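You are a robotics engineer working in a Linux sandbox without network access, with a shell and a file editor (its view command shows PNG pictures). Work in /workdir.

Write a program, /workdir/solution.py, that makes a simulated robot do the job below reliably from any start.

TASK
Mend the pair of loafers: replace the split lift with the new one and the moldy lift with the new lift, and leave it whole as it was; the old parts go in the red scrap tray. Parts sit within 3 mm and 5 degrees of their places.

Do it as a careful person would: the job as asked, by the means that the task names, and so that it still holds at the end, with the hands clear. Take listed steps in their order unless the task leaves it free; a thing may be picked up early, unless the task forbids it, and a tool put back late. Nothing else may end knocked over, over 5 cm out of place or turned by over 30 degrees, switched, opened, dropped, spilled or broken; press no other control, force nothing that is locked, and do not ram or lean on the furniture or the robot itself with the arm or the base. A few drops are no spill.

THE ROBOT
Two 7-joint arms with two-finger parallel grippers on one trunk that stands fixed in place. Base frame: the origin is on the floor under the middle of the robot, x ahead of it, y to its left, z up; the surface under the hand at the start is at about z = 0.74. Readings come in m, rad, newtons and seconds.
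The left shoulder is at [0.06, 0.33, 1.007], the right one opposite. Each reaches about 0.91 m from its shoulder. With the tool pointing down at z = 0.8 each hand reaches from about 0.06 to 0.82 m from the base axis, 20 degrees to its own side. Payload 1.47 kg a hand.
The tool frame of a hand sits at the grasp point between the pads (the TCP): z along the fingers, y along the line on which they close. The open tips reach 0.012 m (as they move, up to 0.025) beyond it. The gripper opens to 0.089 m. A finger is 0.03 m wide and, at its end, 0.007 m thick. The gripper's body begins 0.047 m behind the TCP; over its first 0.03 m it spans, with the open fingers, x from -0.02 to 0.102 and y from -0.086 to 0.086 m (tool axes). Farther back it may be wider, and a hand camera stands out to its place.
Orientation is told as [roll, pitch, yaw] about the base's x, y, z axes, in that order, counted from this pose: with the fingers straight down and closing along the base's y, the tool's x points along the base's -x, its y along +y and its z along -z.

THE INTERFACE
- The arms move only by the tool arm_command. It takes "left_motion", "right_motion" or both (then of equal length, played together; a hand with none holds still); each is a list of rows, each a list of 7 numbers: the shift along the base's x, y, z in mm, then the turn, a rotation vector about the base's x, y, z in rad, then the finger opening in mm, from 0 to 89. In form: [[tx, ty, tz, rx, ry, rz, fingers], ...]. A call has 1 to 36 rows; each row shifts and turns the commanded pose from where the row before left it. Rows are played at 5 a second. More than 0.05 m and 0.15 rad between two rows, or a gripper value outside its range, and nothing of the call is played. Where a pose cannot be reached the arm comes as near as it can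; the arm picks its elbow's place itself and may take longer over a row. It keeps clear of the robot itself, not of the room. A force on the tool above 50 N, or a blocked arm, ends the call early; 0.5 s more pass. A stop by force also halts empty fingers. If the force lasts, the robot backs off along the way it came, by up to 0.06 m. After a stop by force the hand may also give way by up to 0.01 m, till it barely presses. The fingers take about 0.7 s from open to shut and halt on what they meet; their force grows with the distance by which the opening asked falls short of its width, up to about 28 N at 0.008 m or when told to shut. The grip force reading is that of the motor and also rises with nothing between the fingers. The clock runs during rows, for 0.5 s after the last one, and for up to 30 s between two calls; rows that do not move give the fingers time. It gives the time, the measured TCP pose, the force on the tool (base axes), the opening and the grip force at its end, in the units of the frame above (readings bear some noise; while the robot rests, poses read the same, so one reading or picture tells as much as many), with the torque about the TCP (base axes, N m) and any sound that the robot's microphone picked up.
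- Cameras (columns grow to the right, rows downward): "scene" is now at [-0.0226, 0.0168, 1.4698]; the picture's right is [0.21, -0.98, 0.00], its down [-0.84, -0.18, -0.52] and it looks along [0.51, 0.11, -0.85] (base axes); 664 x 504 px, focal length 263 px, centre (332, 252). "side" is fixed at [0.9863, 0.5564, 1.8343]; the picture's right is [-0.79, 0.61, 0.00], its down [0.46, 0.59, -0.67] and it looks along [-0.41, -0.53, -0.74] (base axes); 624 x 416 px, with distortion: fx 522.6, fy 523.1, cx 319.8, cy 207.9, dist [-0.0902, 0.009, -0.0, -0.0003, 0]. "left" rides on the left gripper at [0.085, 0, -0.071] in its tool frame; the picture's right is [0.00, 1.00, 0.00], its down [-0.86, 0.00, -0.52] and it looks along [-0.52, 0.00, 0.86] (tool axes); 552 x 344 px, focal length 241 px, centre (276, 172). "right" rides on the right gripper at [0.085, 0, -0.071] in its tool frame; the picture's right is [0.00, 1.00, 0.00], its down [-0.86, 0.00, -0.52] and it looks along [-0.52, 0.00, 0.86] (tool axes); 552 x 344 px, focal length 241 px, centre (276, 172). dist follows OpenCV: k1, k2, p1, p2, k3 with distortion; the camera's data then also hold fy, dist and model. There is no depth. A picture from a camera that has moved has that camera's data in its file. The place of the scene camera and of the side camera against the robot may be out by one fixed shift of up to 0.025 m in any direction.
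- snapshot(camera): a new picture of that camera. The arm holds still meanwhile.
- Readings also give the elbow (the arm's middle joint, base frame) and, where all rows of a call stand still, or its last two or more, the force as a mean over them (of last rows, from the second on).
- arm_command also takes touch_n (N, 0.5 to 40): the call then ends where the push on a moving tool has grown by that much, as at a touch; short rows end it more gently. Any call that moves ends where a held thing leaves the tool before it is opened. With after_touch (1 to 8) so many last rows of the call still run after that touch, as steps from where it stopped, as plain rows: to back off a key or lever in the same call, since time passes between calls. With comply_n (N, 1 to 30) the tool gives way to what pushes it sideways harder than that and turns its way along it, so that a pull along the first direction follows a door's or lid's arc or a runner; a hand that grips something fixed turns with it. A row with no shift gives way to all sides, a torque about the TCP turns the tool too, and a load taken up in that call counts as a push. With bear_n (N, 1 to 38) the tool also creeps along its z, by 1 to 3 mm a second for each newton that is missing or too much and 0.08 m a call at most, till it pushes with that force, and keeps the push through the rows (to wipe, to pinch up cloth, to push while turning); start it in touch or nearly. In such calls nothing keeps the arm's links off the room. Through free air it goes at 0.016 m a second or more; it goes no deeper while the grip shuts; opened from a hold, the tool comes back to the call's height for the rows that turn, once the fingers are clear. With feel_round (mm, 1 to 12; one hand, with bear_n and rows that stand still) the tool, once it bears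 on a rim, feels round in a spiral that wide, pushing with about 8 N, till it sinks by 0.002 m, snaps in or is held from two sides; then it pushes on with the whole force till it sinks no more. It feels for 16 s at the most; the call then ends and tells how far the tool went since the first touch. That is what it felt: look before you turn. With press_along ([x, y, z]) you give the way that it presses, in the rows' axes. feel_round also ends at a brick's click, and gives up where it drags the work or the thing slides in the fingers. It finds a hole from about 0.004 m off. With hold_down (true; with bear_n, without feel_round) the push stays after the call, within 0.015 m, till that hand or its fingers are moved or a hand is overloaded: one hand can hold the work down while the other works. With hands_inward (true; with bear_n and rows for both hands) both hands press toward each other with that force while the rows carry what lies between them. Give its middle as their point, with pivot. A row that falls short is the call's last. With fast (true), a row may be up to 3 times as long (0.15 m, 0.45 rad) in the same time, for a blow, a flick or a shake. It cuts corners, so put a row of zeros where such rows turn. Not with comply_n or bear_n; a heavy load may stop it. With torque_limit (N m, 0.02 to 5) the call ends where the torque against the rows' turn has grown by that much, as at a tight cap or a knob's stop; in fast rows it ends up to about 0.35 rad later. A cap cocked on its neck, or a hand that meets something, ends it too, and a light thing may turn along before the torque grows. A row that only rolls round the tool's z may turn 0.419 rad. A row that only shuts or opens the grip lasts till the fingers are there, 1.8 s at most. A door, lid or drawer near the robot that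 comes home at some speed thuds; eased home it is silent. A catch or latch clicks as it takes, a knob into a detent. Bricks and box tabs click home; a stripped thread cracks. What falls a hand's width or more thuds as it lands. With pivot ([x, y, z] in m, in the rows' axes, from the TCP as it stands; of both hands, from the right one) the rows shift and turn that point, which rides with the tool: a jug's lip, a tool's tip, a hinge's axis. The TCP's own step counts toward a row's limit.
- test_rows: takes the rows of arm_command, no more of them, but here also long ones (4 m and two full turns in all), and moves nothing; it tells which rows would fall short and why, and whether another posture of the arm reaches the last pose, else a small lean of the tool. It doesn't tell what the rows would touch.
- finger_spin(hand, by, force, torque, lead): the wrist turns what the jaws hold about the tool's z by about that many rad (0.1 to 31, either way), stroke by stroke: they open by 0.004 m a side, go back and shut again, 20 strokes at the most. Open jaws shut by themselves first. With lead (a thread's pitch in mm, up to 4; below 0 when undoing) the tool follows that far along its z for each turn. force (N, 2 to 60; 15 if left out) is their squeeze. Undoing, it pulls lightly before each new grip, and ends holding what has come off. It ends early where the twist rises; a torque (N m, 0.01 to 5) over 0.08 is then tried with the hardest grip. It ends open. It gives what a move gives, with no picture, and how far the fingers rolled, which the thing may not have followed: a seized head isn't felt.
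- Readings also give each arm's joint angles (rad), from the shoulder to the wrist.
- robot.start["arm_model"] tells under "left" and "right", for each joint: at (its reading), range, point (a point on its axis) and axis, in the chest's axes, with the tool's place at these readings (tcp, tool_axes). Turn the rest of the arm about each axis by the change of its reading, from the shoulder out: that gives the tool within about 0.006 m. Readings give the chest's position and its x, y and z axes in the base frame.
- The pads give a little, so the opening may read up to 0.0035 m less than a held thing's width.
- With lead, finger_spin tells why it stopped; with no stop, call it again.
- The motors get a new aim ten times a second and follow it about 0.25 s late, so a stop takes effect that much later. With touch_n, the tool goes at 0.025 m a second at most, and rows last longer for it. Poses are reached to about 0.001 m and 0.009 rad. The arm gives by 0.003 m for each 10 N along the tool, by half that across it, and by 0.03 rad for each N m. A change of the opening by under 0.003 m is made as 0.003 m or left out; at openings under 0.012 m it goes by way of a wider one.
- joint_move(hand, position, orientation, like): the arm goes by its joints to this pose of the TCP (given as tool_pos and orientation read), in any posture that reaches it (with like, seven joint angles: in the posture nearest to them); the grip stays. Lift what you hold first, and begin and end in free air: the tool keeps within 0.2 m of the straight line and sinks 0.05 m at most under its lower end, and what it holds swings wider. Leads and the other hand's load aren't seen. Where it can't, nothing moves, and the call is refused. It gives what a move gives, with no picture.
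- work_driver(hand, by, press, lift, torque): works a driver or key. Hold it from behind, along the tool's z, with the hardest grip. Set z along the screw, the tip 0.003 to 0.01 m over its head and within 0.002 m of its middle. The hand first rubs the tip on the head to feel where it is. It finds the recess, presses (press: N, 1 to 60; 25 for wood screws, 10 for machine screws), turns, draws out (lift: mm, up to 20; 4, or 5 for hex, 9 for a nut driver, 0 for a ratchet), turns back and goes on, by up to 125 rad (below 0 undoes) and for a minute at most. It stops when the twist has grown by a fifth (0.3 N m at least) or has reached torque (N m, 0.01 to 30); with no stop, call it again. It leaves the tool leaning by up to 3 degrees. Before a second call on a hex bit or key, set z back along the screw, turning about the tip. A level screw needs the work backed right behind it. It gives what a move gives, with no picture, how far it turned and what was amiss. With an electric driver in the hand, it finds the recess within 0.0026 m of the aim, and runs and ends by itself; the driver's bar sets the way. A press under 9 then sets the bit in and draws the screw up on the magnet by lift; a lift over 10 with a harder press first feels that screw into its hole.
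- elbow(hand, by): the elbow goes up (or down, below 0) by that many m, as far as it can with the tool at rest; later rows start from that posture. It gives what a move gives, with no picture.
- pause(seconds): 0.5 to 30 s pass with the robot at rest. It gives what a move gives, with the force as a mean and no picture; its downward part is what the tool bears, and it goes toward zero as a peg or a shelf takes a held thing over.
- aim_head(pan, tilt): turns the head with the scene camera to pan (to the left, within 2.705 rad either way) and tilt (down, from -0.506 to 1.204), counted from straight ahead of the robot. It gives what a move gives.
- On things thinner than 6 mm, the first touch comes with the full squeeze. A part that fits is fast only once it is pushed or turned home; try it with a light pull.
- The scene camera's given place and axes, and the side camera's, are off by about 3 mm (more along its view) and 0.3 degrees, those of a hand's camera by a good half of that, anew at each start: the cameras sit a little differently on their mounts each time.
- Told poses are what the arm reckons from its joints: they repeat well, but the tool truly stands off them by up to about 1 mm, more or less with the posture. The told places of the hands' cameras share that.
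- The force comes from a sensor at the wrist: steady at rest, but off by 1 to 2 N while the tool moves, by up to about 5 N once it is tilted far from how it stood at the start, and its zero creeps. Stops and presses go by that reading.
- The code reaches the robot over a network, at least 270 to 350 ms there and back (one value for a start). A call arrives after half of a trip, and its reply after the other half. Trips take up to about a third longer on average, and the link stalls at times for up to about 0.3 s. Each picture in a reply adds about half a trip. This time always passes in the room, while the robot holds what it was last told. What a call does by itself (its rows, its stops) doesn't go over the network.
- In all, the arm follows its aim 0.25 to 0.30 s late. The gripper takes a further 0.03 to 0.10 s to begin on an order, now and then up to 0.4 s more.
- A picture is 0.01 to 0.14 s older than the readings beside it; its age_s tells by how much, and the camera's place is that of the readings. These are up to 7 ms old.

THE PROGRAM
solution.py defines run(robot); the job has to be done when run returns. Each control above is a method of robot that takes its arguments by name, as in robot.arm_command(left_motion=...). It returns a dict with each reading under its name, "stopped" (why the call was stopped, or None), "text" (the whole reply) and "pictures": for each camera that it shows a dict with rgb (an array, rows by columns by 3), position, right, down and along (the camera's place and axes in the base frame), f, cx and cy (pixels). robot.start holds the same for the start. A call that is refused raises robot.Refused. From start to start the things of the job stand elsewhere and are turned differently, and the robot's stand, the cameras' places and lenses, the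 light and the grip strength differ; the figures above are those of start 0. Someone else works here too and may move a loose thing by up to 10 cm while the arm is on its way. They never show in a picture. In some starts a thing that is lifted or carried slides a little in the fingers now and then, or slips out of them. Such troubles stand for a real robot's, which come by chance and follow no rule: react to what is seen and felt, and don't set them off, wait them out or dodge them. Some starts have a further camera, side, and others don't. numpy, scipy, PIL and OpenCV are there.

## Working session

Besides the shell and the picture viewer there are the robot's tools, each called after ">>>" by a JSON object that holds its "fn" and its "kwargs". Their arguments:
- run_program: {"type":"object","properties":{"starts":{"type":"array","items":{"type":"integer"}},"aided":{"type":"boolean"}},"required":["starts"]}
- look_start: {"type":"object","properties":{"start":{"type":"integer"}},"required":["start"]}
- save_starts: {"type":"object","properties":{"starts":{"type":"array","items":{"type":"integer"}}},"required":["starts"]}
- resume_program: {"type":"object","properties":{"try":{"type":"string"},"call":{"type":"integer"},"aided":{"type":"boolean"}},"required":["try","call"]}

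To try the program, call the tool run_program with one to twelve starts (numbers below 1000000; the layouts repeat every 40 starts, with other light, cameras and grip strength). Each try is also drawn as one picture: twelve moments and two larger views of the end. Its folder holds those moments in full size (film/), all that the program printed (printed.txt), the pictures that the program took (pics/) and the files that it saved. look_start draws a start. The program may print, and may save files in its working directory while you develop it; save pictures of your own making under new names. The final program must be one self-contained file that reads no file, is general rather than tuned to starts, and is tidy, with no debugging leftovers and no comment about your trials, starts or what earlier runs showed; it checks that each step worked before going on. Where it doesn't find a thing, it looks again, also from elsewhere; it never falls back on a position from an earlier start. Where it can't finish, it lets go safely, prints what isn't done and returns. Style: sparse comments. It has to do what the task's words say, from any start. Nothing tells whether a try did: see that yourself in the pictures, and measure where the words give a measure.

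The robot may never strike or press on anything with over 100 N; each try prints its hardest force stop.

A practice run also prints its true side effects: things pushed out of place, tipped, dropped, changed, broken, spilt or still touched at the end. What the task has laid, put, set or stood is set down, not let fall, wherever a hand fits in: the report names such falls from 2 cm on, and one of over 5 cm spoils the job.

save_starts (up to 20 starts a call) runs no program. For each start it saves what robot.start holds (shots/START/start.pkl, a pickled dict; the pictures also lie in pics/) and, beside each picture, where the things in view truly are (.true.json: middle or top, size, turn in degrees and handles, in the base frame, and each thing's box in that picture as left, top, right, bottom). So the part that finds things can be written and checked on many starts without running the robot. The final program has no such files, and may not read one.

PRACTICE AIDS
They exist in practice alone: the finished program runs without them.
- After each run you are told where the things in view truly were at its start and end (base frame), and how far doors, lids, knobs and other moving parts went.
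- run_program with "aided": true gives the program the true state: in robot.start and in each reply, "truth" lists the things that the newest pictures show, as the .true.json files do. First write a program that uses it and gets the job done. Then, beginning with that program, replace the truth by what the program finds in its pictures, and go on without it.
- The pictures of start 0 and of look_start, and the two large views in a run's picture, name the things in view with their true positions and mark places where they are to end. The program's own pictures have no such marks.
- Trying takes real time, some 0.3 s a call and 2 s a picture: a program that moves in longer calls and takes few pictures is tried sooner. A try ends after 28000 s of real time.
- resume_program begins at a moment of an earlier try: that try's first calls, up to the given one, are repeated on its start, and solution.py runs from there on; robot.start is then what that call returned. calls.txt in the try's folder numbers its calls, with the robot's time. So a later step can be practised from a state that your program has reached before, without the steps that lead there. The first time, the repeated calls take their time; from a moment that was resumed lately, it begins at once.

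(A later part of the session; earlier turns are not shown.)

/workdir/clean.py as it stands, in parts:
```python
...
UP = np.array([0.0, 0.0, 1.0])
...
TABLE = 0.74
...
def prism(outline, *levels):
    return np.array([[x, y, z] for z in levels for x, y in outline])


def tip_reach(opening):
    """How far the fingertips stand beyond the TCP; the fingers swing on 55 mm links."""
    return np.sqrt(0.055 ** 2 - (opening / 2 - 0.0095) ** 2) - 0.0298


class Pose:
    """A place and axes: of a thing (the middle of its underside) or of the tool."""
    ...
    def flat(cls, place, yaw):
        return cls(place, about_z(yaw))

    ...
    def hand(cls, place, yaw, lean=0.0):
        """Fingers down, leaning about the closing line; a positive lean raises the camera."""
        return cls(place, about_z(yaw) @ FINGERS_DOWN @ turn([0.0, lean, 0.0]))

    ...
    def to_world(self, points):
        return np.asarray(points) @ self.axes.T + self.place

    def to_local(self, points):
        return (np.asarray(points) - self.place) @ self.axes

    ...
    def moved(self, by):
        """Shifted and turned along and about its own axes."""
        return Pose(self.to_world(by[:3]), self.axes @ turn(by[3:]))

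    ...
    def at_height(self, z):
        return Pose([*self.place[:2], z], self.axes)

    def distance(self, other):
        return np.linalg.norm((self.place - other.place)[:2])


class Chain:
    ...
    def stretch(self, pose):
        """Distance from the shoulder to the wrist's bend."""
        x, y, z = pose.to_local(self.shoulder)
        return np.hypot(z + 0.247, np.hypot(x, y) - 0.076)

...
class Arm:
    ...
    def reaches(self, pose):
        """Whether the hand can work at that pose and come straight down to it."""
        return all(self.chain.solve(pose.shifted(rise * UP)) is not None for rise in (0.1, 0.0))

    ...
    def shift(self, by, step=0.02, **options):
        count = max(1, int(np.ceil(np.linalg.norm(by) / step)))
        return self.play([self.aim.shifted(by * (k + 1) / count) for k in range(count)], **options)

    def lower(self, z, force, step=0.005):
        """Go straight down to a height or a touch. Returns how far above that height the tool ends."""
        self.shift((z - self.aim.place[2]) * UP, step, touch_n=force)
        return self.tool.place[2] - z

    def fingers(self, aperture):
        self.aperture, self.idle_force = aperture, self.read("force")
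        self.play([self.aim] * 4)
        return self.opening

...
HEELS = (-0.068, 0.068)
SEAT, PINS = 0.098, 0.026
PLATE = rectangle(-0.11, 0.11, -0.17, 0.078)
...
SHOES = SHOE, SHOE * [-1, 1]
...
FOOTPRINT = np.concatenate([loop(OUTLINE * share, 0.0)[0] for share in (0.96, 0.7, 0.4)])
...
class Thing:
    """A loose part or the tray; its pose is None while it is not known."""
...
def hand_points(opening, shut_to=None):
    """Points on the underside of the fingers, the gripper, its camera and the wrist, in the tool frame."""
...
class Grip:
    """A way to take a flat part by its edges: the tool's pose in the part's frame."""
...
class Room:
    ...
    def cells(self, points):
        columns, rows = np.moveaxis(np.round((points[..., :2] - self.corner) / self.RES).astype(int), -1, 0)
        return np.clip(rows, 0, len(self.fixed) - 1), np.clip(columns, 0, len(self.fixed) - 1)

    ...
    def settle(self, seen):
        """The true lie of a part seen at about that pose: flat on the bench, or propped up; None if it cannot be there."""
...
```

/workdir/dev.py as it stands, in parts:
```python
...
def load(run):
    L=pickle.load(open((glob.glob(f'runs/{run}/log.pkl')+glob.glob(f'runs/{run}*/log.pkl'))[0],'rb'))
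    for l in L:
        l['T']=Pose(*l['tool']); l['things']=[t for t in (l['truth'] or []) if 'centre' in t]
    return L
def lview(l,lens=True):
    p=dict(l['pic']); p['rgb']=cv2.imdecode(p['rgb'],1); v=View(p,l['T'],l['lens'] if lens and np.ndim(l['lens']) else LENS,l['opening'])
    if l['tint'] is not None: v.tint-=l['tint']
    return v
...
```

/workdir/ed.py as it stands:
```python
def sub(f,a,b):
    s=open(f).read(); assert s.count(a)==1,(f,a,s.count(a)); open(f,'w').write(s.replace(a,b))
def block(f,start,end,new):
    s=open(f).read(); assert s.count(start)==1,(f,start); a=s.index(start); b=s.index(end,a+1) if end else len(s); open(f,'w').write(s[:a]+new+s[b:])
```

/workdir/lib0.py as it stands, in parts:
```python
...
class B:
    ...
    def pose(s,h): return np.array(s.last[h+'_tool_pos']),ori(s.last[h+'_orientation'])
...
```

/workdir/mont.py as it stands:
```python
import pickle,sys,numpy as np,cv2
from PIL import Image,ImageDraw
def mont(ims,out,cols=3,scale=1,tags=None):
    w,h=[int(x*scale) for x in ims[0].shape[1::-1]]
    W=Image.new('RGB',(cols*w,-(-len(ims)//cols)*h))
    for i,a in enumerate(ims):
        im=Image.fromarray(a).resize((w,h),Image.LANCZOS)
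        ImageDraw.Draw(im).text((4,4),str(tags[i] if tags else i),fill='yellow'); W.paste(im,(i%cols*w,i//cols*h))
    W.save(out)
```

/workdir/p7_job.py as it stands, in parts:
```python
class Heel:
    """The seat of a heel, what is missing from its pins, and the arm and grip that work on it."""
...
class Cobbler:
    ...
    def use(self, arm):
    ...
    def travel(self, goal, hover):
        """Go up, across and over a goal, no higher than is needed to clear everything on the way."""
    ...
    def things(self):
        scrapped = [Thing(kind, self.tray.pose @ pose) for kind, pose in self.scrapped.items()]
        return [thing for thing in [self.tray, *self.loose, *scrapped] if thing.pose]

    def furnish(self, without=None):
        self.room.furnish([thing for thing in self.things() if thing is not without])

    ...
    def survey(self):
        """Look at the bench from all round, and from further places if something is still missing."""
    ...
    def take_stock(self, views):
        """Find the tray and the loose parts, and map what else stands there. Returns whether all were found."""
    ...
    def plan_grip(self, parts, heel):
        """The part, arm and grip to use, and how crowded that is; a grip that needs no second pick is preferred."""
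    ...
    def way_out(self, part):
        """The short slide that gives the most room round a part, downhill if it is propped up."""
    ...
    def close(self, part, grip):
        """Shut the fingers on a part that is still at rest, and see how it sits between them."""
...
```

>>> {"fn": "run_program", "kwargs": {"starts": [41,44,46,49,52,58,63,67], "aided": true}}

```text
start 41: the program ran to its end; ended at 1375 s after 814 calls; force stops 0; side effects: heel upper1 on the floor; picture: runs/025_start41/film.png
truly, at the start (base frame, m): new lift middle [0.653, -0.001, 0.744], turned 41.0 degrees; brown lift middle [0.578, -0.188, 0.851], turned -180.0 degrees; new lift middle [0.541, -0.081, 0.744], turned 28.0 degrees; brown lift middle [0.442, -0.188, 0.851], turned -180.0 degrees; black heel cap middle [0.578, -0.188, 0.861], turned -180.0 degrees; black heel cap middle [0.442, -0.188, 0.861], turned -180.0 degrees; split lift middle [0.578, -0.188, 0.842], turned -180.0 degrees; moldy lift middle [0.442, -0.188, 0.842], turned -180.0 degrees; red scrap tray top [0.4, -0.03, 0.744], turned -180.0 degrees; red scrap tray middle [0.4, -0.03, 0.752], turned -180.0 degrees; leaflet middle [0.547, -0.475, 0.873], turned -174.0 degrees; pink baby loafer middle [0.786, -0.045, 0.765], turned -176.0 degrees
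truly, at the end (base frame, m): new lift middle [0.579, -0.187, 0.842], turned -180.0 degrees; brown lift middle [0.579, -0.188, 0.851], turned 180.0 degrees; new lift middle [0.442, -0.188, 0.842], turned 180.0 degrees; brown lift middle [0.117, -0.341, 0.004], turned -170.0 degrees; black heel cap middle [0.578, -0.188, 0.861], turned -180.0 degrees; black heel cap middle [0.35, -0.155, 0.745], turned -120.0 degrees; split lift middle [0.374, -0.032, 0.748], turned -180.0 degrees; moldy lift middle [0.435, -0.027, 0.748], turned -178.0 degrees; red scrap tray top [0.404, -0.03, 0.744], turned -180.0 degrees; leaflet middle [0.547, -0.475, 0.873], turned -174.0 degrees; red scrap tray middle [0.404, -0.03, 0.752], turned -180.0 degrees
Setback: a part slipped out of the right hand.
Setback: a part slipped out of the right hand.
Setback: a part slipped out of the left hand.
Setback: no brown lift was found.
Setback: no brown lift was found.
Setback: no brown lift was found.
Setback: no brown lift was found.
Setback: no brown lift was found.
Setback: no brown lift was found.
Setback: no brown lift was found.
Setback: no brown lift was found.
Setback: no brown lift was found.
Setback: no brown lift was found.
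Setback: no brown lift was found.
Setback: no brown lift was found.
Setback: no brown lift was found.
Setback: no brown lift was found.
Not done: the heel with the moldy lift is not mended.

start 44: the program ran to its end; ended at 831 s after 460 calls; force stops 0; side effects: none; picture: runs/025_start44/film.png
truly, at the start (base frame, m): new lift middle [0.694, 0.122, 0.744], turned 2.0 degrees; brown lift middle [0.648, 0.028, 0.851], turned -135.0 degrees; new lift middle [0.543, -0.17, 0.744], turned 15.0 degrees; brown lift middle [0.552, -0.068, 0.851], turned -135.0 degrees; black heel cap middle [0.648, 0.028, 0.861], turned -135.0 degrees; black heel cap middle [0.552, -0.068, 0.861], turned -135.0 degrees; split lift middle [0.648, 0.028, 0.842], turned -135.0 degrees; moldy lift middle [0.552, -0.068, 0.842], turned -135.0 degrees; red scrap tray top [0.41, 0.014, 0.744], turned -135.0 degrees; red scrap tray middle [0.41, 0.014, 0.752], turned -135.0 degrees
truly, at the end (base frame, m): new lift middle [0.648, 0.028, 0.842], turned -135.0 degrees; brown lift middle [0.648, 0.028, 0.851], turned -135.0 degrees; new lift middle [0.552, -0.068, 0.842], turned -135.0 degrees; brown lift middle [0.552, -0.068, 0.851], turned -135.0 degrees; black heel cap middle [0.648, 0.028, 0.861], turned -135.0 degrees; black heel cap middle [0.552, -0.068, 0.861], turned -135.0 degrees; split lift middle [0.397, -0.005, 0.748], turned -134.0 degrees; moldy lift middle [0.432, 0.04, 0.748], turned -134.0 degrees; red scrap tray top [0.413, 0.016, 0.744], turned -135.0 degrees; red scrap tray middle [0.413, 0.016, 0.752], turned -135.0 degrees; leaflet middle [0.876, -0.19, 0.873], turned -136.0 degrees; sign mast middle [0.859, 0.152, 0.834], turned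 45.0 degrees; medium post middle [0.792, 0.191, 0.778], turned -135.0 degrees
Setback: a part slipped out of the left hand.
Setback: a part slipped out of the left hand.
Setback: a part slipped out of the left hand.
Setback: a part slipped out of the right hand.
Both loafers are mended and the old lifts are in the tray.

start 46: the program ran to its end; ended at 867 s after 444 calls; force stops 0; side effects: none; picture: runs/025_start46/film.png
truly, at the start (base frame, m): new lift middle [0.639, 0.074, 0.744], turned 145.0 degrees; brown lift middle [0.528, -0.088, 0.851], turned -180.0 degrees; new lift middle [0.482, 0.063, 0.744], turned -153.0 degrees; brown lift middle [0.392, -0.088, 0.851], turned -180.0 degrees; black heel cap middle [0.528, -0.088, 0.861], turned -180.0 degrees; black heel cap middle [0.392, -0.088, 0.861], turned -180.0 degrees; split lift middle [0.528, -0.088, 0.842], turned -180.0 degrees; moldy lift middle [0.392, -0.088, 0.842], turned -180.0 degrees; red scrap tray top [0.35, 0.07, 0.744], turned -180.0 degrees; red scrap tray middle [0.35, 0.07, 0.752], turned -180.0 degrees; leaflet middle [0.529, -0.386, 0.873], turned -175.0 degrees; pink baby loafer middle [0.736, 0.055, 0.765], turned -176.0 degrees
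truly, at the end (base frame, m): new lift middle [0.528, -0.088, 0.842], turned 180.0 degrees; brown lift middle [0.528, -0.088, 0.851], turned -180.0 degrees; new lift middle [0.392, -0.088, 0.842], turned 180.0 degrees; brown lift middle [0.392, -0.088, 0.851], turned -180.0 degrees; black heel cap middle [0.528, -0.088, 0.861], turned 180.0 degrees; black heel cap middle [0.392, -0.088, 0.861], turned 179.0 degrees; split lift middle [0.326, 0.069, 0.748], turned -180.0 degrees; moldy lift middle [0.383, 0.072, 0.748], turned -180.0 degrees; red scrap tray top [0.352, 0.07, 0.744], turned -180.0 degrees; red scrap tray middle [0.352, 0.07, 0.752], turned -180.0 degrees; leaflet middle [0.529, -0.386, 0.873], turned -175.0 degrees; sign mast middle [0.765, -0.15, 0.834], turned 0.0 degrees; medium post middle [0.745, -0.075, 0.778], turned -180.0 degrees
Setback: a part slipped out of the left hand.
Setback: a part slipped out of the left hand.
Both loafers are mended and the old lifts are in the tray.

start 49: the program ran to its end; ended at 876 s after 479 calls; force stops 0; side effects: none; picture: runs/025_start49/film.png
truly, at the start (base frame, m): new lift middle [0.596, 0.092, 0.744], turned -6.0 degrees; brown lift middle [0.628, -0.038, 0.851], turned -180.0 degrees; new lift middle [0.726, -0.002, 0.744], turned -24.0 degrees; brown lift middle [0.492, -0.038, 0.851], turned -180.0 degrees; black heel cap middle [0.628, -0.038, 0.861], turned -180.0 degrees; black heel cap middle [0.492, -0.038, 0.861], turned -180.0 degrees; split lift middle [0.628, -0.038, 0.842], turned -180.0 degrees; moldy lift middle [0.492, -0.038, 0.842], turned -180.0 degrees; red scrap tray top [0.45, 0.12, 0.744], turned -180.0 degrees; red scrap tray middle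 [0.45, 0.12, 0.752], turned -180.0 degrees; leaflet middle [0.601, -0.367, 0.873], turned -179.0 degrees
truly, at the end (base frame, m): new lift middle [0.628, -0.038, 0.842], turned 180.0 degrees; brown lift middle [0.628, -0.038, 0.851], turned 180.0 degrees; new lift middle [0.492, -0.038, 0.842], turned 180.0 degrees; brown lift middle [0.558, -0.01, 0.756], turned 136.0 degrees; black heel cap middle [0.628, -0.038, 0.861], turned -179.0 degrees; black heel cap middle [0.382, 0.011, 0.745], turned -164.0 degrees; split lift middle [0.427, 0.121, 0.748], turned -179.0 degrees; moldy lift middle [0.484, 0.117, 0.748], turned -2.0 degrees; red scrap tray top [0.453, 0.12, 0.744], turned 180.0 degrees; sign mast middle [0.865, -0.1, 0.834], turned 0.0 degrees; medium post middle [0.845, -0.025, 0.778], turned -180.0 degrees; sign mast middle [0.93, -0.1, 0.834], turned -180.0 degrees; short post middle [0.9, -0.025, 0.768], turned -180.0 degrees; long post middle [0.955, -0.025, 0.788], turned -180.0 degrees; pink baby loafer middle [0.836, 0.105, 0.765], turned -176.0 degrees; leaflet middle [0.601, -0.367, 0.873], turned -179.0 degrees
Setback: a part slipped out of the left hand.
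Setback: something is in the way of the brown lift.
Setback: something is in the way of the brown lift.
Setback: something is in the way of the brown lift.
Setback: something is in the way of the brown lift.
Setback: something is in the way of the brown lift.
Setback: the brown lift cannot be gripped where it lies.
Setback: something is in the way of the brown lift.
Setback: something is in the way of the brown lift.
Setback: something is in the way of the brown lift.
Setback: something is in the way of the brown lift.
Setback: something is in the way of the brown lift.
Setback: the brown lift cannot be gripped where it lies.
Setback: the brown lift cannot be gripped where it lies.
Setback: the brown lift cannot be gripped where it lies.
Not done: the heel with the moldy lift is not mended.

start 52: the program ran to its end; ended at 1702 s after 818 calls; force stops 0; side effects: heel cap1 on the floor; picture: runs/025_start52/film.png
truly, at the start (base frame, m): new lift middle [0.313, -0.023, 0.744], turned 35.0 degrees; brown lift middle [0.528, -0.038, 0.851], turned 180.0 degrees; new lift middle [0.653, -0.125, 0.744], turned -133.0 degrees; brown lift middle [0.392, -0.038, 0.851], turned 180.0 degrees; black heel cap middle [0.528, -0.038, 0.861], turned 180.0 degrees; black heel cap middle [0.392, -0.038, 0.861], turned 180.0 degrees; split lift middle [0.528, -0.038, 0.842], turned 180.0 degrees; moldy lift middle [0.392, -0.038, 0.842], turned 180.0 degrees; red scrap tray top [0.461, 0.094, 0.744], turned 1.0 degrees; leaflet middle [0.543, -0.347, 0.873], turned -174.0 degrees; red scrap tray middle [0.461, 0.094, 0.752], turned 1.0 degrees
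truly, at the end (base frame, m): new lift middle [0.392, -0.038, 0.842], turned -179.0 degrees; brown lift middle [0.528, -0.038, 0.851], turned -180.0 degrees; new lift middle [0.528, -0.038, 0.842], turned -179.0 degrees; brown lift middle [0.392, -0.038, 0.851], turned -180.0 degrees; black heel cap middle [0.528, -0.038, 0.861], turned -180.0 degrees; black heel cap middle [0.15, 0.236, 0.005], turned 102.0 degrees; split lift middle [0.435, 0.094, 0.748], turned -134.0 degrees; moldy lift middle [0.492, 0.095, 0.754], turned -178.0 degrees; red scrap tray top [0.461, 0.094, 0.744], turned 2.0 degrees; leaflet middle [0.543, -0.347, 0.873], turned -174.0 degrees; red scrap tray middle [0.461, 0.094, 0.752], turned 2.0 degrees
Setback: a part slipped out of the left hand.
Setback: a part slipped out of the left hand.
Setback: a part slipped out of the left hand.
Setback: no heel cap was found.
Setback: no heel cap was found.
Setback: no heel cap was found.
Setback: no heel cap was found.
Setback: no heel cap was found.
Setback: no heel cap was found.
Setback: no heel cap was found.
Setback: no heel cap was found.
Setback: no heel cap was found.
Setback: no heel cap was found.
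Setback: no heel cap was found.
Setback: no heel cap was found.
Setback: no heel cap was found.
Not done: the heel with the moldy lift is not mended.

start 58: the program ran to its end; ended at 1263 s after 657 calls; force stops 0; side effects: none; picture: runs/025_start58/film.png
truly, at the start (base frame, m): new lift middle [0.656, 0.045, 0.744], turned 76.0 degrees; brown lift middle [0.528, -0.038, 0.851], turned 180.0 degrees; new lift middle [0.314, -0.042, 0.744], turned -68.0 degrees; brown lift middle [0.392, -0.038, 0.851], turned 180.0 degrees; black heel cap middle [0.528, -0.038, 0.861], turned 180.0 degrees; black heel cap middle [0.392, -0.038, 0.861], turned 180.0 degrees; split lift middle [0.528, -0.038, 0.842], turned 180.0 degrees; moldy lift middle [0.392, -0.038, 0.842], turned 180.0 degrees; red scrap tray top [0.458, 0.126, 0.744], turned 145.0 degrees; leaflet middle [0.499, -0.372, 0.873], turned -179.0 degrees; sign mast middle [0.765, -0.1, 0.834], turned 0.0 degrees; red scrap tray middle [0.458, 0.126, 0.752], turned 145.0 degrees; medium post middle [0.745, -0.025, 0.778], turned -180.0 degrees
truly, at the end (base frame, m): new lift middle [0.528, -0.038, 0.842], turned 0.0 degrees; brown lift middle [0.528, -0.038, 0.851], turned 179.0 degrees; new lift middle [0.392, -0.038, 0.842], turned -179.0 degrees; brown lift middle [0.392, -0.038, 0.851], turned -180.0 degrees; black heel cap middle [0.528, -0.038, 0.861], turned 180.0 degrees; black heel cap middle [0.392, -0.038, 0.861], turned 180.0 degrees; split lift middle [0.48, 0.113, 0.748], turned 146.0 degrees; moldy lift middle [0.432, 0.145, 0.748], turned 145.0 degrees; red scrap tray top [0.457, 0.127, 0.744], turned 145.0 degrees; red scrap tray middle [0.457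, 0.127, 0.752], turned 145.0 degrees; leaflet middle [0.499, -0.372, 0.873], turned -179.0 degrees; sign mast middle [0.765, -0.1, 0.834], turned 0.0 degrees; medium post middle [0.745, -0.024, 0.778], turned -177.0 degrees
Setback: a part slipped out of the left hand.
Setback: a part slipped out of the left hand.
Setback: a part slipped out of the left hand.
Setback: the new lift is not where it was.
Setback: a part slipped out of the left hand.
Setback: a part slipped out of the left hand.
Setback: something is in the way of the heel cap.
Both loafers are mended and the old lifts are in the tray.

start 63: the program ran to its end; ended at 1399 s after 758 calls; force stops 0; side effects: heel old1 was dropped, not set down; picture: runs/025_start63/film.png
truly, at the start (base frame, m): new lift middle [0.693, 0.166, 0.744], turned -66.0 degrees; brown lift middle [0.648, 0.028, 0.851], turned -135.0 degrees; new lift middle [0.541, 0.089, 0.744], turned 106.0 degrees; brown lift middle [0.552, -0.068, 0.851], turned -135.0 degrees; black heel cap middle [0.648, 0.028, 0.861], turned -135.0 degrees; black heel cap middle [0.552, -0.068, 0.861], turned -135.0 degrees; split lift middle [0.648, 0.028, 0.842], turned -135.0 degrees; moldy lift middle [0.552, -0.068, 0.842], turned -135.0 degrees; red scrap tray top [0.477, -0.119, 0.744], turned -44.0 degrees; red scrap tray middle [0.477, -0.119, 0.752], turned -44.0 degrees; pink baby loafer middle [0.694, 0.276, 0.765], turned -131.0 degrees
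truly, at the end (base frame, m): new lift middle [0.552, -0.068, 0.842], turned -135.0 degrees; brown lift middle [0.648, 0.028, 0.851], turned -135.0 degrees; new lift middle [0.648, 0.028, 0.842], turned -135.0 degrees; brown lift middle [0.552, -0.068, 0.851], turned -135.0 degrees; black heel cap middle [0.648, 0.028, 0.861], turned -134.0 degrees; black heel cap middle [0.552, -0.068, 0.861], turned -134.0 degrees; split lift middle [0.496, -0.148, 0.748], turned 136.0 degrees; moldy lift middle [0.444, -0.093, 0.748], turned -131.0 degrees; red scrap tray top [0.477, -0.118, 0.744], turned -44.0 degrees; red scrap tray middle [0.477, -0.118, 0.752], turned -44.0 degrees; leaflet middle [0.834, -0.176, 0.873], turned -134.0 degrees; sign mast middle [0.859, 0.152, 0.834], turned 45.0 degrees; medium post middle [0.792, 0.191, 0.778], turned -135.0 degrees
Setback: the new lift is not where it was.
Setback: a part slipped out of the left hand.
Setback: a part slipped out of the right hand.
Setback: a part slipped out of the right hand.
Setback: the fingers missed the moldy lift.
Setback: something is in the way of the moldy lift.
Setback: the moldy lift cannot be gripped where it lies.
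Setback: the moldy lift cannot be gripped where it lies.
Setback: a part slipped out of the left hand.
Setback: a part slipped out of the right hand.
Setback: something is in the way of the new lift.
Setback: something is in the way of the new lift.
Setback: something is in the way of the new lift.
Not done: the moldy lift was not set down in the tray.

start 67: the program ran to its end; ended at 1458 s after 673 calls; force stops 0; side effects: none; picture: runs/025_start67/film.png
truly, at the start (base frame, m): new lift middle [0.637, -0.085, 0.744], turned 135.0 degrees; brown lift middle [0.528, -0.038, 0.851], turned 180.0 degrees; new lift middle [0.569, 0.137, 0.744], turned 13.0 degrees; brown lift middle [0.392, -0.038, 0.851], turned 180.0 degrees; black heel cap middle [0.528, -0.038, 0.861], turned 180.0 degrees; black heel cap middle [0.392, -0.038, 0.861], turned 180.0 degrees; split lift middle [0.528, -0.038, 0.842], turned 180.0 degrees; moldy lift middle [0.392, -0.038, 0.842], turned 180.0 degrees; red scrap tray top [0.35, 0.12, 0.744], turned -180.0 degrees; leaflet middle [0.505, -0.324, 0.873], turned -171.0 degrees; red scrap tray middle [0.35, 0.12, 0.752], turned -180.0 degrees
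truly, at the end (base frame, m): new lift middle [0.392, -0.038, 0.842], turned 180.0 degrees; brown lift middle [0.528, -0.038, 0.851], turned -180.0 degrees; new lift middle [0.528, -0.038, 0.842], turned 180.0 degrees; brown lift middle [0.392, -0.038, 0.851], turned 180.0 degrees; black heel cap middle [0.528, -0.038, 0.861], turned 179.0 degrees; black heel cap middle [0.187, -0.091, 0.051], turned 66.0 degrees; split lift middle [0.383, 0.117, 0.748], turned -173.0 degrees; moldy lift middle [0.318, 0.124, 0.748], turned 126.0 degrees; red scrap tray top [0.35, 0.12, 0.744], turned 180.0 degrees; leaflet middle [0.505, -0.324, 0.873], turned -171.0 degrees; red scrap tray middle [0.35, 0.12, 0.752], turned 180.0 degrees
Setback: a part slipped out of the left hand.
Setback: a part slipped out of the left hand.
Setback: a part slipped out of the left hand.
Setback: the heel cap is not where it was.
Setback: no heel cap was found.
Setback: the heel cap is not where it was.
Setback: no heel cap was found.
Setback: no heel cap was found.
Setback: no heel cap was found.
Setback: no heel cap was found.
Setback: no heel cap was found.
Setback: the heel cap is not where it was.
Setback: no heel cap was found.
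Setback: no heel cap was found.
Setback: no heel cap was found.
Not done: the heel with the moldy lift is not mended.
```

```bash
cd /workdir; cat ev.py drops.py; python drops.py 025 2>&1 | cut -c1-170
```

```text
from dev import *
import re
# ev.py run : top-level steps merged with the true moves of loose things
run=sys.argv[1]; L=load(run); S=Pose(*L[3]['stand']); last={}; moves={}
for i,l in enumerate(L):
    for t in l['things']:
        n=tkind(t)
        if n in('new lift','heel cap','brown lift','split lift','moldy lift','red scrap tray'):
            c=np.array(t['centre']); known=last.setdefault(n,[])
            if (c[2]<.83 or np.hypot(*(c-l['T'].place)[:2])>.03) and l['tag']=='view_from' and all(np.linalg.norm(c-k)>.005 for k in known):
                if i>8: moves.setdefault(i,[]).append(f"      * {n} {np.round(1000*S.to_local(c)).astype(int)} tilt {t.get('tilt',0)}")
                known.append(c)
lo,hi=(int(a) for a in sys.argv[2:4]) if len(sys.argv)>2 else (0,9999)
for s in open(f'runs/{run}/trace.txt'):
    m=re.search(r'pic ?(\d+)',s); i=int(m.group(1)) if m else None
    if i is not None:
        for k in sorted(moves):
            if k<=i:
                ms=moves.pop(k)
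                if k>=lo and k<=hi: print('\n'.join(ms))
        cur=i
    if lo<=cur<=hi and (s[0]!=' ' or 'draw_out' in s or '>>' in s or 'plan_grip' in s and 'V' in sys.argv) and not s.startswith('survey'):
        s=re.sub(r'HP\([^)]*\),?','',s); s=re.sub(r'P\(([-\d.]+),([-\d.]+),([-\d.]+);([-\d.]+)\)',lambda m:str(np.round(1000*S.to_local([float(m.group(k)) for k in (1,2,3)])).astype(int).tolist()).replace(' ',''),s)
        print(s.replace(' -> None','').replace('Trouble ','').rstrip()[:130])
from dev import *
import re
for f in sorted(glob.glob(f'runs/{sys.argv[1]}_start*/trace.txt')):
    ls=open(f).read().splitlines(); L=load(f.split('/')[1]); S=Pose(*L[3]['stand']); ks=[k for k,s in enumerate(ls) if s.startswith('DROP') or 'Trouble a part slipped' in s and s[0]!=' ' and not any(x.startswith('DROP') for x in ls[max(0,k-6):k])]
    for k in ks:
        i=int(re.search(r'pic ?(\d+)',ls[k]).group(1)); kind=L[min(i+1,len(L)-1)]['held'] or L[i]['held']; kind=kind[0] if kind else '?'
        before={tuple(np.round(t['centre'],2)) for l in L[:i] for t in l['things']}
        new=[t for l in L[i:i+9] for t in l['things'] if tkind(t)==kind and tuple(np.round(t['centre'],2)) not in before]
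        t=new[-1] if new else None; ev=[]
        for s in ls[k+1:]:
            if s.startswith('DROP') or re.match(r'(park|scrap|put_on)\(',s): break
            if s[0]!=' ' and '!!' in s and 'slipped' not in s: ev.append(s.split('Trouble')[-1].split('[')[0].replace(kind,'').replace('the ','').strip()[:22])
        else: ev.append('END')
        print(f[5:-10].replace('start',''),'real' if not ls[k].startswith('DROP') else '',kind,'pic',i,t and np.round(1000*S.to_local(t['centre'])).astype(int),t and round(1000*np.diff(t['foot_top_z'])[0]),'; '.join(ev[:5]+ev[5:][-1:]))
025_41  brown lift pic 14 [ 52 134  12] 25 
025_41  brown lift pic 38 [ 48 177   4] 9 
025_41  brown lift pic 70 [-395 -150 -736] 9 
025_44  brown lift pic 13 [ 70 130   4] 9 
025_44  brown lift pic 33 [ 59 132   4] 9 
025_44  brown lift pic 48 [ 64 153   4] 9 
025_44  heel cap pic 73 [-120   48   14] 36 
025_46  heel cap pic 10 [149  -8   5] 10 
025_46  heel cap pic 64 [158  10   5] 10 
025_49  brown lift pic 42 [-3 30 16] 9 something is in way of; something is in way of; something is in way of; something is in way of; something is in way of; cannot be g
025_52  split lift pic 16 [77 53 16] 9 
025_52  heel cap pic 51 [-307  275 -735] 10 
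025_52  new lift pic 79 [-139   16    4] 9 
025_58  new lift pic 21 None None 
025_58  new lift pic 36 [156  85   4] 9 
025_58  new lift pic 51 [176  22  15] 9 
025_58 real brown lift pic 77 [150 164   4] 9 
025_58  heel cap pic 94 [252  -2  18] 37 something is in way of
025_63  new lift pic 26 [15 93 12] 27 
025_63  heel cap pic 56 [-63 116   5] 10 
025_63  moldy lift pic 69 [-141   63   18] 32 fingers missed; something is in way of; cannot be gripped wher; cannot be gripped wher
025_63 real new lift pic 118 [217  30   4] 9 
025_63  new lift pic 134 [-17  44  16] 9 something is in way of; something is in way of; something is in way of
025_67  moldy lift pic 41 [-213   49   10] 30 
025_67 real moldy lift pic 52 [-120  164   14] 24 
025_67  heel cap pic 84 [-272  -53 -689] 10 is not where it was; no  was found; is not where it was; no  was found; no  was found; END
```

```bash
cd /workdir && grep -n "DROP" runs/025_start49/trace.txt; awk '/DROP/{f=1} f' runs/025_start49/trace.txt | grep -v "refine(" | cut -c1-190 | head -60
```

```text
122:DROP brown lift 0.19 [-0.051  0.021  0.175] pic 42
DROP brown lift 0.19 [-0.051  0.021  0.175] pic 42
   >> 342.3 thud None P(0.5272,0.0055,0.9157;-90.0) 0.0607 [ 0.  -0.5  0.3] 
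park !! Trouble a part slipped out of the left hand [t344 pic41]
 sits_on(HP(0.4917,-0.0380,0.8380;0.0),brown lift,.) -> False  [t348 pic42]
 survey() -> (.,.,.,.,.,.) (new lift@P(0.7261,-0.0033,0.7400;156.9),heel cap@P(0.3809,0.0120,0.7400;15.0),brown lift@P(0.5586,-0.0096,0.7510;136.7))tray@P(0.4499,0.1211,0.7400;0.2) [t368 pic
recover(HP(0.4917,-0.0380,0.8380;0.0)) -> None  [t368 pic49]
 plan_grip((brown lift@P(0.5586,-0.0096,0.7510;136.7)),HP(0.4917,-0.0380,0.8380;0.0)) -> (brown lift@P(0.5586,-0.0096,0.7510;136.7),left,G(60,0.00),64.0000)  [t368 pic49]
 draw_out(brown lift@P(0.5586,-0.0096,0.7510;136.7)) -> False  [t368 pic49]
 find_again(brown lift@P(0.5577,-0.0099,0.7510;136.9)) -> 0.0011  [t382 pic50]
 lower(0.8037,5) -> 0.0006 [-0.1 -0.7  0.3] [t387 pic50]
 find_again(brown lift@P(0.5572,-0.0100,0.7510;136.8)) -> 0.0006  [t387 pic51]
 lower(0.7737,5) -> 0.0135 [-0.6 -0.1  1.2] [t391 pic51]
pick_up !! Trouble something is in the way of the brown lift [t392 pic51]
 plan_grip((brown lift@P(0.5572,-0.0100,0.7510;136.8)),HP(0.4917,-0.0380,0.8380;0.0)) -> (brown lift@P(0.5572,-0.0100,0.7510;136.8),right,G(-150,0.00),70.4559)  [t392 pic51]
 draw_out(brown lift@P(0.5572,-0.0100,0.7510;136.8)) -> False  [t392 pic51]
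 find_again(brown lift@P(0.5572,-0.0110,0.7510;137.0)) -> 0.0012  [t410 pic53]
 lower(0.8033,5) -> -0.0006 [-0.2 -0.2  0.3] [t415 pic53]
 find_again(brown lift@P(0.5580,-0.0104,0.7510;136.4)) -> 0.0016  [t415 pic54]
 lower(0.7733,5) -> 0.0143 [-0.6 -0.4  0.9] [t418 pic54]
pick_up !! Trouble something is in the way of the brown lift [t420 pic54]
 survey() -> (.,.,.,.,.,.) (new lift@P(0.7261,-0.0033,0.7400;156.9),heel cap@P(0.3809,0.0120,0.7400;15.0),brown lift@P(0.5570,-0.0103,0.7510;136.3))tray@P(0.4485,0.1194,0.7400;0.1) [t439 pic
 plan_grip((brown lift@P(0.5570,-0.0103,0.7510;136.3)),HP(0.4917,-0.0380,0.8380;0.0)) -> (brown lift@P(0.5570,-0.0103,0.7510;136.3),left,G(60,0.00),56.2500)  [t439 pic61]
 draw_out(brown lift@P(0.5570,-0.0103,0.7510;136.3)) -> False  [t439 pic61]
 find_again(brown lift@P(0.5575,-0.0098,0.7510;137.0)) -> 0.0013  [t459 pic62]
 lower(0.8037,5) -> -0.0002 [ 0.1 -0.7  0.2] [t463 pic62]
 find_again(brown lift@P(0.5573,-0.0101,0.7510;136.8)) -> 0.0006  [t463 pic63]
 lower(0.7737,5) -> 0.0135 [-0.8 -0.3  1.1] [t467 pic63]
pick_up !! Trouble something is in the way of the brown lift [t468 pic63]
 plan_grip((brown lift@P(0.5573,-0.0101,0.7510;136.8)),HP(0.4917,-0.0380,0.8380;0.0)) -> (brown lift@P(0.5573,-0.0101,0.7510;136.8),right,G(-150,0.00),70.4559)  [t468 pic63]
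 draw_out(brown lift@P(0.5573,-0.0101,0.7510;136.8)) -> False  [t468 pic63]
 find_again(brown lift@P(0.5576,-0.0110,0.7510;137.1)) -> 0.0011  [t484 pic64]
 lower(0.8033,5) -> -0.0002 [ 0.  -0.2  0.2] [t489 pic64]
 find_again(brown lift@P(0.5578,-0.0115,0.7510;137.0)) -> 0.0007  [t489 pic65]
 lower(0.7733,5) -> 0.0142 [-0.2 -0.2  0.9] [t492 pic65]
pick_up !! Trouble something is in the way of the brown lift [t494 pic65]
 plan_grip((brown lift@P(0.5578,-0.0115,0.7510;137.0)),HP(0.4917,-0.0380,0.8380;0.0)) -> (brown lift@P(0.5578,-0.0115,0.7510;137.0),left,G(60,0.00),56.2500)  [t494 pic65]
 draw_out(brown lift@P(0.5578,-0.0115,0.7510;137.0)) -> False  [t494 pic65]
 find_again(brown lift@P(0.5576,-0.0098,0.7510;136.7)) -> 0.0020  [t510 pic66]
 lower(0.8037,5) -> 0.0001 [ 0.  -0.9  0.5] [t515 pic66]
 find_again(brown lift@P(0.5571,-0.0099,0.7510;136.8)) -> 0.0007  [t515 pic67]
 lower(0.7737,5) -> 0.0137 [-0.7 -0.4  1.1] [t519 pic67]
pick_up !! Trouble something is in the way of the brown lift [t520 pic67]
 plan_grip((brown lift@P(0.5571,-0.0099,0.7510;136.8)),HP(0.4917,-0.0380,0.8380;0.0)) -> (brown lift@P(0.5571,-0.0099,0.7510;136.8),left,G(-45,0.45),108.0955)  [t520 pic67]
 draw_out(brown lift@P(0.5571,-0.0099,0.7510;136.8)) -> False  [t520 pic67]
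pick_up !! Trouble the brown lift cannot be gripped where it lies [t520 pic67]
 kind_of_lift(P(0.4917,-0.0380,0.8380;0.0)) -> moldy lift  [t528 pic68]
 lower(0.8627,6) -> -0.0004 [ 0.  -0.8  0.5] [t532 pic68]
 close(moldy lift@P(0.4917,-0.0380,0.8380;0.0),G(-90,0.00)) -> True  [t534 pic69]
take_off(HP(0.4917,-0.0381,0.8380;0.0)) -> None  [t537 pic69]
 plan_place(.,.,0.0000,0.0050) -> P(0.4795,0.1195,0.7540;178.3)  [t537 pic69]
  lower(0.7768,3.5000) -> -0.0008 [ 0.  -1.   0.7] [t552 pic70]
 set_down(P(0.4811,0.1171,0.7540;178.1),0.0050) -> -0.0008  [t555 pic70]
 lies_in_tray(P(0.4811,0.1171,0.7440;178.1)) -> True (np.float32(0.0), np.float32(0.83)) [t557 pic71]
scrap() -> None  [t557 pic71]
 plan_grip((new lift@P(0.7261,-0.0033,0.7400;156.9)),HP(0.4917,-0.0381,0.8380;0.0)) -> (new lift@P(0.7261,-0.0033,0.7400;156.9),right,G(30,0.15),12.2500)  [t557 pic71]
  lower(0.7653,3) -> 0.0117 [-0.5 -1.2  1. ] [t570 pic71]
  survey() -> (.,.,.,.,.,.) (new lift@P(0.7383,0.0046,0.7400;156.0),heel cap@P(0.3809,0.0120,0.7400;15.0),brown lift@P(0.5580,-0.0117,0.7510;136.6))tray@P(0.4532,0.1186,0.7400;0.0) [t594 pic
 draw_out(new lift@P(0.7383,0.0046,0.7400;156.0)) -> True  [t594 pic78]
pick_up((new lift@P(0.7383,0.0046,0.7400;156.0)),HP(0.4917,-0.0381,0.8380;0.0)) -> None  [t594 pic78]
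 plan_grip((new lift@P(0.7383,0.0046,0.7400;156.0)),HP(0.4917,-0.0381,0.8380;0.0)) -> (new lift@P(0.7383,0.0046,0.7400;156.0),left,G(45,0.30),0.4965)  [t594 pic78]
```

```bash
cd /workdir && cat dev.py; sed -n 61,100p dbg.py; python falls.py >/dev/null; python - <<'E'
import pickle,numpy as np
R=pickle.load(open('falls.pkl','rb'))
for r in R:
    if r[1]: print(r[0][:11],r[2][:5],np.round(1000*r[3]).astype(int),None if r[4] is None else np.round(1000*r[4]).astype(int),r[5])
E
```

```text
import pickle,json,glob,time,sys
from mont import *
for f in sorted(glob.glob('p[0-9]_*.py')): exec(compile(open(f).read(),f,'exec'))
def start_views(d):
    out={}
    for h in HANDS:
        out[h]=View(d['pictures'][h],Pose(d[h+'_tool_pos'],Rotation.from_euler('xyz',d[h+'_orientation']).as_matrix()@FINGERS_DOWN),LENS,.089)
    return out
def shot(s):
    d=pickle.load(open(f'shots/{s}/start.pkl','rb')); th={}
    for f in glob.glob(f'shots/{s}/pics/*.true.json'):
        for t in json.load(open(f))['things']:
            if 'centre' in t: th[(t['name'],tuple(t['centre']))]=t
    return d,list(th.values())
def tpose(t): return Pose.flat([*t['centre'][:2],t['foot_top_z'][0]],np.radians(t['yaw']+180))
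def tstand(th):
    p=tpose([t for t in th if t['name']=='moldy lift'][0]); p.place=p.to_world([.068,0,0]); p.place[2]=.74; return p
def survey(s):
    f=sorted(glob.glob(f'runs/00[678]_start{s}/survey.pkl'))[-1]; d=pickle.load(open(f,'rb'))
    return [View(p,Pose(*t),LENS,.089) for p,t,_ in d['views'][1:]],None
SURV=[0,3,4,5,9,12,13,17,23,24,26]
def overlay(v,items,centre=None,half=70,k=3):
    im=cv2.resize(v.rgb.astype(np.uint8),None,fx=k,fy=k,interpolation=cv2.INTER_CUBIC)
    for (shape,pose),col in zip(items,[(0,255,255),(255,255,0),(255,0,255),(0,255,0)]*5):
        for u in v.project(pose.to_world(shape.visible(v,pose)[0])): cv2.circle(im,tuple(np.round((u+.5)*k-.5).astype(int).tolist()),1,col,-1)
    c=(v.project(items[0][1].place if centre is None else centre)*k).astype(int); h=half*k
    im=cv2.copyMakeBorder(im,2*h,2*h,2*h,2*h,0); c=np.clip(c,-h,[552*k+h,344*k+h])+2*h
    return im[c[1]-h:c[1]+h,c[0]-h:c[0]+h]
def load(run):
    L=pickle.load(open((glob.glob(f'runs/{run}/log.pkl')+glob.glob(f'runs/{run}*/log.pkl'))[0],'rb'))
    for l in L:
        l['T']=Pose(*l['tool']); l['things']=[t for t in (l['truth'] or []) if 'centre' in t]
    return L
def lview(l,lens=True):
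    p=dict(l['pic']); p['rgb']=cv2.imdecode(p['rgb'],1); v=View(p,l['T'],l['lens'] if lens and np.ndim(l['lens']) else LENS,l['opening'])
    if l['tint'] is not None: v.tint-=l['tint']
    return v
def nearest(l):
    c=l['T'].to_world([0,0,.02]); return min(l['things'],key=lambda t:np.linalg.norm((np.array(t['centre'])-c)*[1,1,.3])) if l['things'] else None
def tkind(t): return t['name'].replace('black ','')
    def __getattr__(s,n): return getattr(s.r,n)
    def snapshot(s,camera):
        r=s.r.snapshot(camera=camera); c=COB[0]; a=c.arm; p=dict(r['pictures'][camera]); p['rgb']=cv2.imencode('.png',np.asarray(p['rgb']))[1]
        LOG.append(dict(tag=[f.name for f in traceback.extract_stack() if f.name not in('g','look','snapshot','hover')][-1],pic=p,tool=(a.tool.place,a.tool.axes),opening=a.opening,tint=a.bench_tint,lens=a.lens,
            truth=r.get('truth'),held=c.held and (c.held.kind,c.grip and (c.grip.place,c.grip.axes)),t=a.state['clock'],arm=a.name,aim=(a.aim.place,a.aim.axes),q=a.read('joint angles'),stand=c.stand and (c.stand.place,c.stand.axes),tray=c.tray.pose and (c.tray.pose.place,c.tray.pose.axes)))
        return r
_run=run
def run(robot):
    try: _run(Spy(robot))
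    finally: pickle.dump(LOG,open('log.pkl','wb'))
015_start0 heel  [ 65   1 181] None None
015_start0 heel  [ 66   1 182] None None
015_start0 heel  [ 66   2 181] None None
015_start0 heel  [ 66   2 181] None None
015_start0 heel  [ 66   1 182] None None
015_start0 heel  [ 66   2 181] None None
015_start1 brown [ 205 -109  149] [ 204 -111    4] 0
015_start1 heel  [ 67   1 181] None None
015_start1 heel  [ 68   1 181] None None
015_start1 heel  [ 68   1 181] None None
015_start1 heel  [ 67   1 181] None None
015_start1 heel  [ 68   1 181] None None
015_start3 moldy [108  32 232] [-187  143    4] 180
015_start4 moldy [-85 161 272] [-220  157    4] 180
015_start4 moldy [-83 160 290] [-75 154   8] 0
015_start7 brown [-113   24  170] [-142   17   10] 12
017_start13 heel  [173  76  49] [179  75   5] 0
017_start16 brown [-144  -74  175] [-153  -91    4] 0
017_start22 split [-50 151 173] [-59 172   8] 0
017_start22 heel  [-163  124  111] [-55 153   9] 0
018_start24 brown [151 130  36] [147 128   4] 180
018_start8 heel  [ 77 131 131] [ 36 207   5] 180
021_start11 heel  [188  67 112] [225 100   5] 180
021_start11 split [-141  158  156] [-140  159    8] 0
023_start22 new l [-155  -22   46] None None
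023_start3 split [-61 145 176] [-64 173   8] 0
024_start10 split [-140  156  129] [-146  158    8] 0
024_start82 new l [164 107 135] [159  98   4] 0
024_start82 new l [186   4  48] [175   6   4] 0
024_start82 new l [162  53 124] [157  45   4] 0
024_start82 new l [157  45  45] None None
024_start85 new l [189 161 107] [206 171   4] 0
024_start87 heel  [ 68 131 105] [177 234   5] 0
024_start87 heel  [-152   12  175] [-218 -150 -735] 0
024_start87 brown [ 28 155 134] [ 25 157   4] 0
025_start58 brown [148 164 150] [150 164   4] 0
025_start63 new l [209  34 106] [217  30   4] 0
025_start67 moldy [-144  160  139] [-120  164   14] 169
```

```bash
cd /workdir && cp -r bak/024 bak/025 && cp p?_*.py bak/025/ && python - <<'E'
from ed import *
block('p7_job.py','    def draw_out(self, part):','    def close(self','''    def plan_drag(self, part):
        """The arm, the pose of its shut fingertips on the part and the slide to make; None if there is no way."""
        self.furnish(without=part)
        step, ways = self.way_out(part), []
        if np.linalg.norm(step) < 0.006:
            return None
        top = part.pose.to_world(part.height / 2 * UP) + (part.height / 2 + 0.02 * np.sin(part.pose.tilt) ** 2) * UP
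        ahead = step / np.linalg.norm(step) * (part.pose.tilt < 0.1)
        for yaw, lean, lead in itertools.product(np.arange(24) * np.pi / 12, (0.0, 0.4, -0.4, 0.8), (0.0, 0.012)):
            tool = Pose.hand(top + lead * ahead + 0.015 * np.sin(abs(lean)) * UP, yaw, lean)
            tool = tool.moved([-0.015 * np.sin(lean) * 0, 0, -tip_reach(0.0), 0, 0, 0])
            crowding = self.room.crowding(tool.to_world(hand_points(0.0)) + [[0 * step], [step]]).max()
            cost = crowding + 10 * abs(lean) + 200 * lead
            ways += [(cost + 2 * (arm is not self.arm), arm, tool) for arm in self.arms if crowding < 14]
        return next(((arm, tool, step) for _, arm, tool in sorted(ways, key=lambda way: way[0]) if arm.reaches(tool)), None)

    def draw_out(self, part):
        """Slide a hemmed-in or tilted part under the shut fingertips till it lies free; False if there is no way to."""
        plan = self.plan_drag(part)
        if not plan:
            return False
        arm, tool, step = plan
        self.use(arm)
        arm.fingers(0.0)
        self.travel(tool, 0.06)
        part.drags, part.pose = part.drags + 1, None
        if 0.004 < arm.lower(tool.place[2] - 0.012, 3) < 0.05:
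            arm.shift(step, 0.003, bear_n=4, press_along=[0.0, 0.0, -1.0])
        arm.shift(0.04 * UP)
        tray = self.tray.pose
        self.survey()
        part.drags += 4 * (self.tray.pose.distance(tray) > 0.008)
        return True

''')
E
cat > cover.py <<'E'
from dev import *
from multiprocessing import Pool
def rebuild(run):
    L=load(run); n=int(run.split('start')[1])%40
    class R: start=pickle.load(open(f'shots/{n}/start.pkl','rb')); Refused=KeyError
    c=Cobbler(R); c.arm=c.arms[0]; c.stand=Pose(*L[3]['stand']); V=[lview(l) for l in L[1:8]]
    c.take_stock(V); c.heels=[Heel(c.stand.moved([x,0,SEAT,0,0,0])) for x in HEELS]
    for h in c.heels:
        ways=[(a,Grip(y)) for y in(-np.pi/2,np.pi/2) for a in c.arms]; ways=[w for w in ways if w[0].reaches(h.pose@w[1].tool)]
        h.arm,h.grip=min(ways,key=lambda w:w[0].chain.stretch(h.pose@w[1].tool)>.62)
    return c
def fate(a):
    x,y,yaw=a; p=c.stand.moved([x,y,0,0,0,yaw])
    loc=c.stand.to_local(p.to_world(FOOTPRINT))
    if ((np.abs(np.abs(loc[:,0])-.068)<.026)&(loc[:,1]<.025)).any(): return None
    c.furnish()
    if c.room.fixed[c.room.cells(p.to_world(FOOTPRINT))].max()>.02 and (abs(x)>.15 or y>.08): return None
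    for k in range(5):
        c.furnish(); under=c.room.ground[c.room.cells(p.to_world(FOOTPRINT))]
        p=c.room.settle(p.at_height(TABLE+min(under.max(),.03)))
        part=Thing('brown lift',p); cr=c.plan_grip([part],c.heels[0])[3]
        if cr<=12: return k
        plan=k<4 and c.plan_drag(part)
        if not plan: return 7 if cr<20 else 9
        p=Pose.flat(p.place+plan[2],p.yaw)
if __name__=='__main__':
    ims=[]
    for run in sys.argv[1:]:
        c=rebuild(run); rng=np.random.default_rng(0)
        A=[(x,y,rng.uniform(0,6.28)) for x in np.arange(-.2,.221,.02) for y in np.arange(-.14,.201,.02)]
        with Pool(8) as P_: F=P_.map(fate,A)
        im=np.full((400,480,3),255,np.uint8); P=lambda p:(int(230+1000*p[0]),int(170+1000*p[1]))
        for poly in (PLATE,*SHOES,*(c.stand.to_local(t.pose.to_world(prism(t.outline,0))) for t in c.things())): cv2.polylines(im,[np.array([P(p) for p in poly])],True,(150,150,150),1)
        for a,f in zip(A,F):
            if f is not None: cv2.circle(im,P(a),5,{0:(0,170,0),7:(255,0,255),9:(0,0,255)}.get(f,(255,160,0)),-1)
        ims.append(im); print(run,{k:F.count(k) for k in set(F)})
    cv2.imwrite('v/a.png',np.hstack(ims))
E
nproc; ls shots | tr '\n' ' '; time OMP_NUM_THREADS=1 python cover.py 025_start49 025_start44 2>&1 | tail
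```

```text
2
0 1 10 11 12 13 14 15 16 17 18 19 2 20 21 22 23 24 25 26 27 3 4 5 6 7 8 9 025_start49 {0: 238, 1: 24, None: 111, 3: 1, 2: 1, 7: 3, 9: 18}
025_start44 {0: 223, 1: 22, 2: 8, None: 111, 3: 1, 7: 1, 9: 30}
real	1m28.309s
user	2m12.498s
sys	0m2.410s
```

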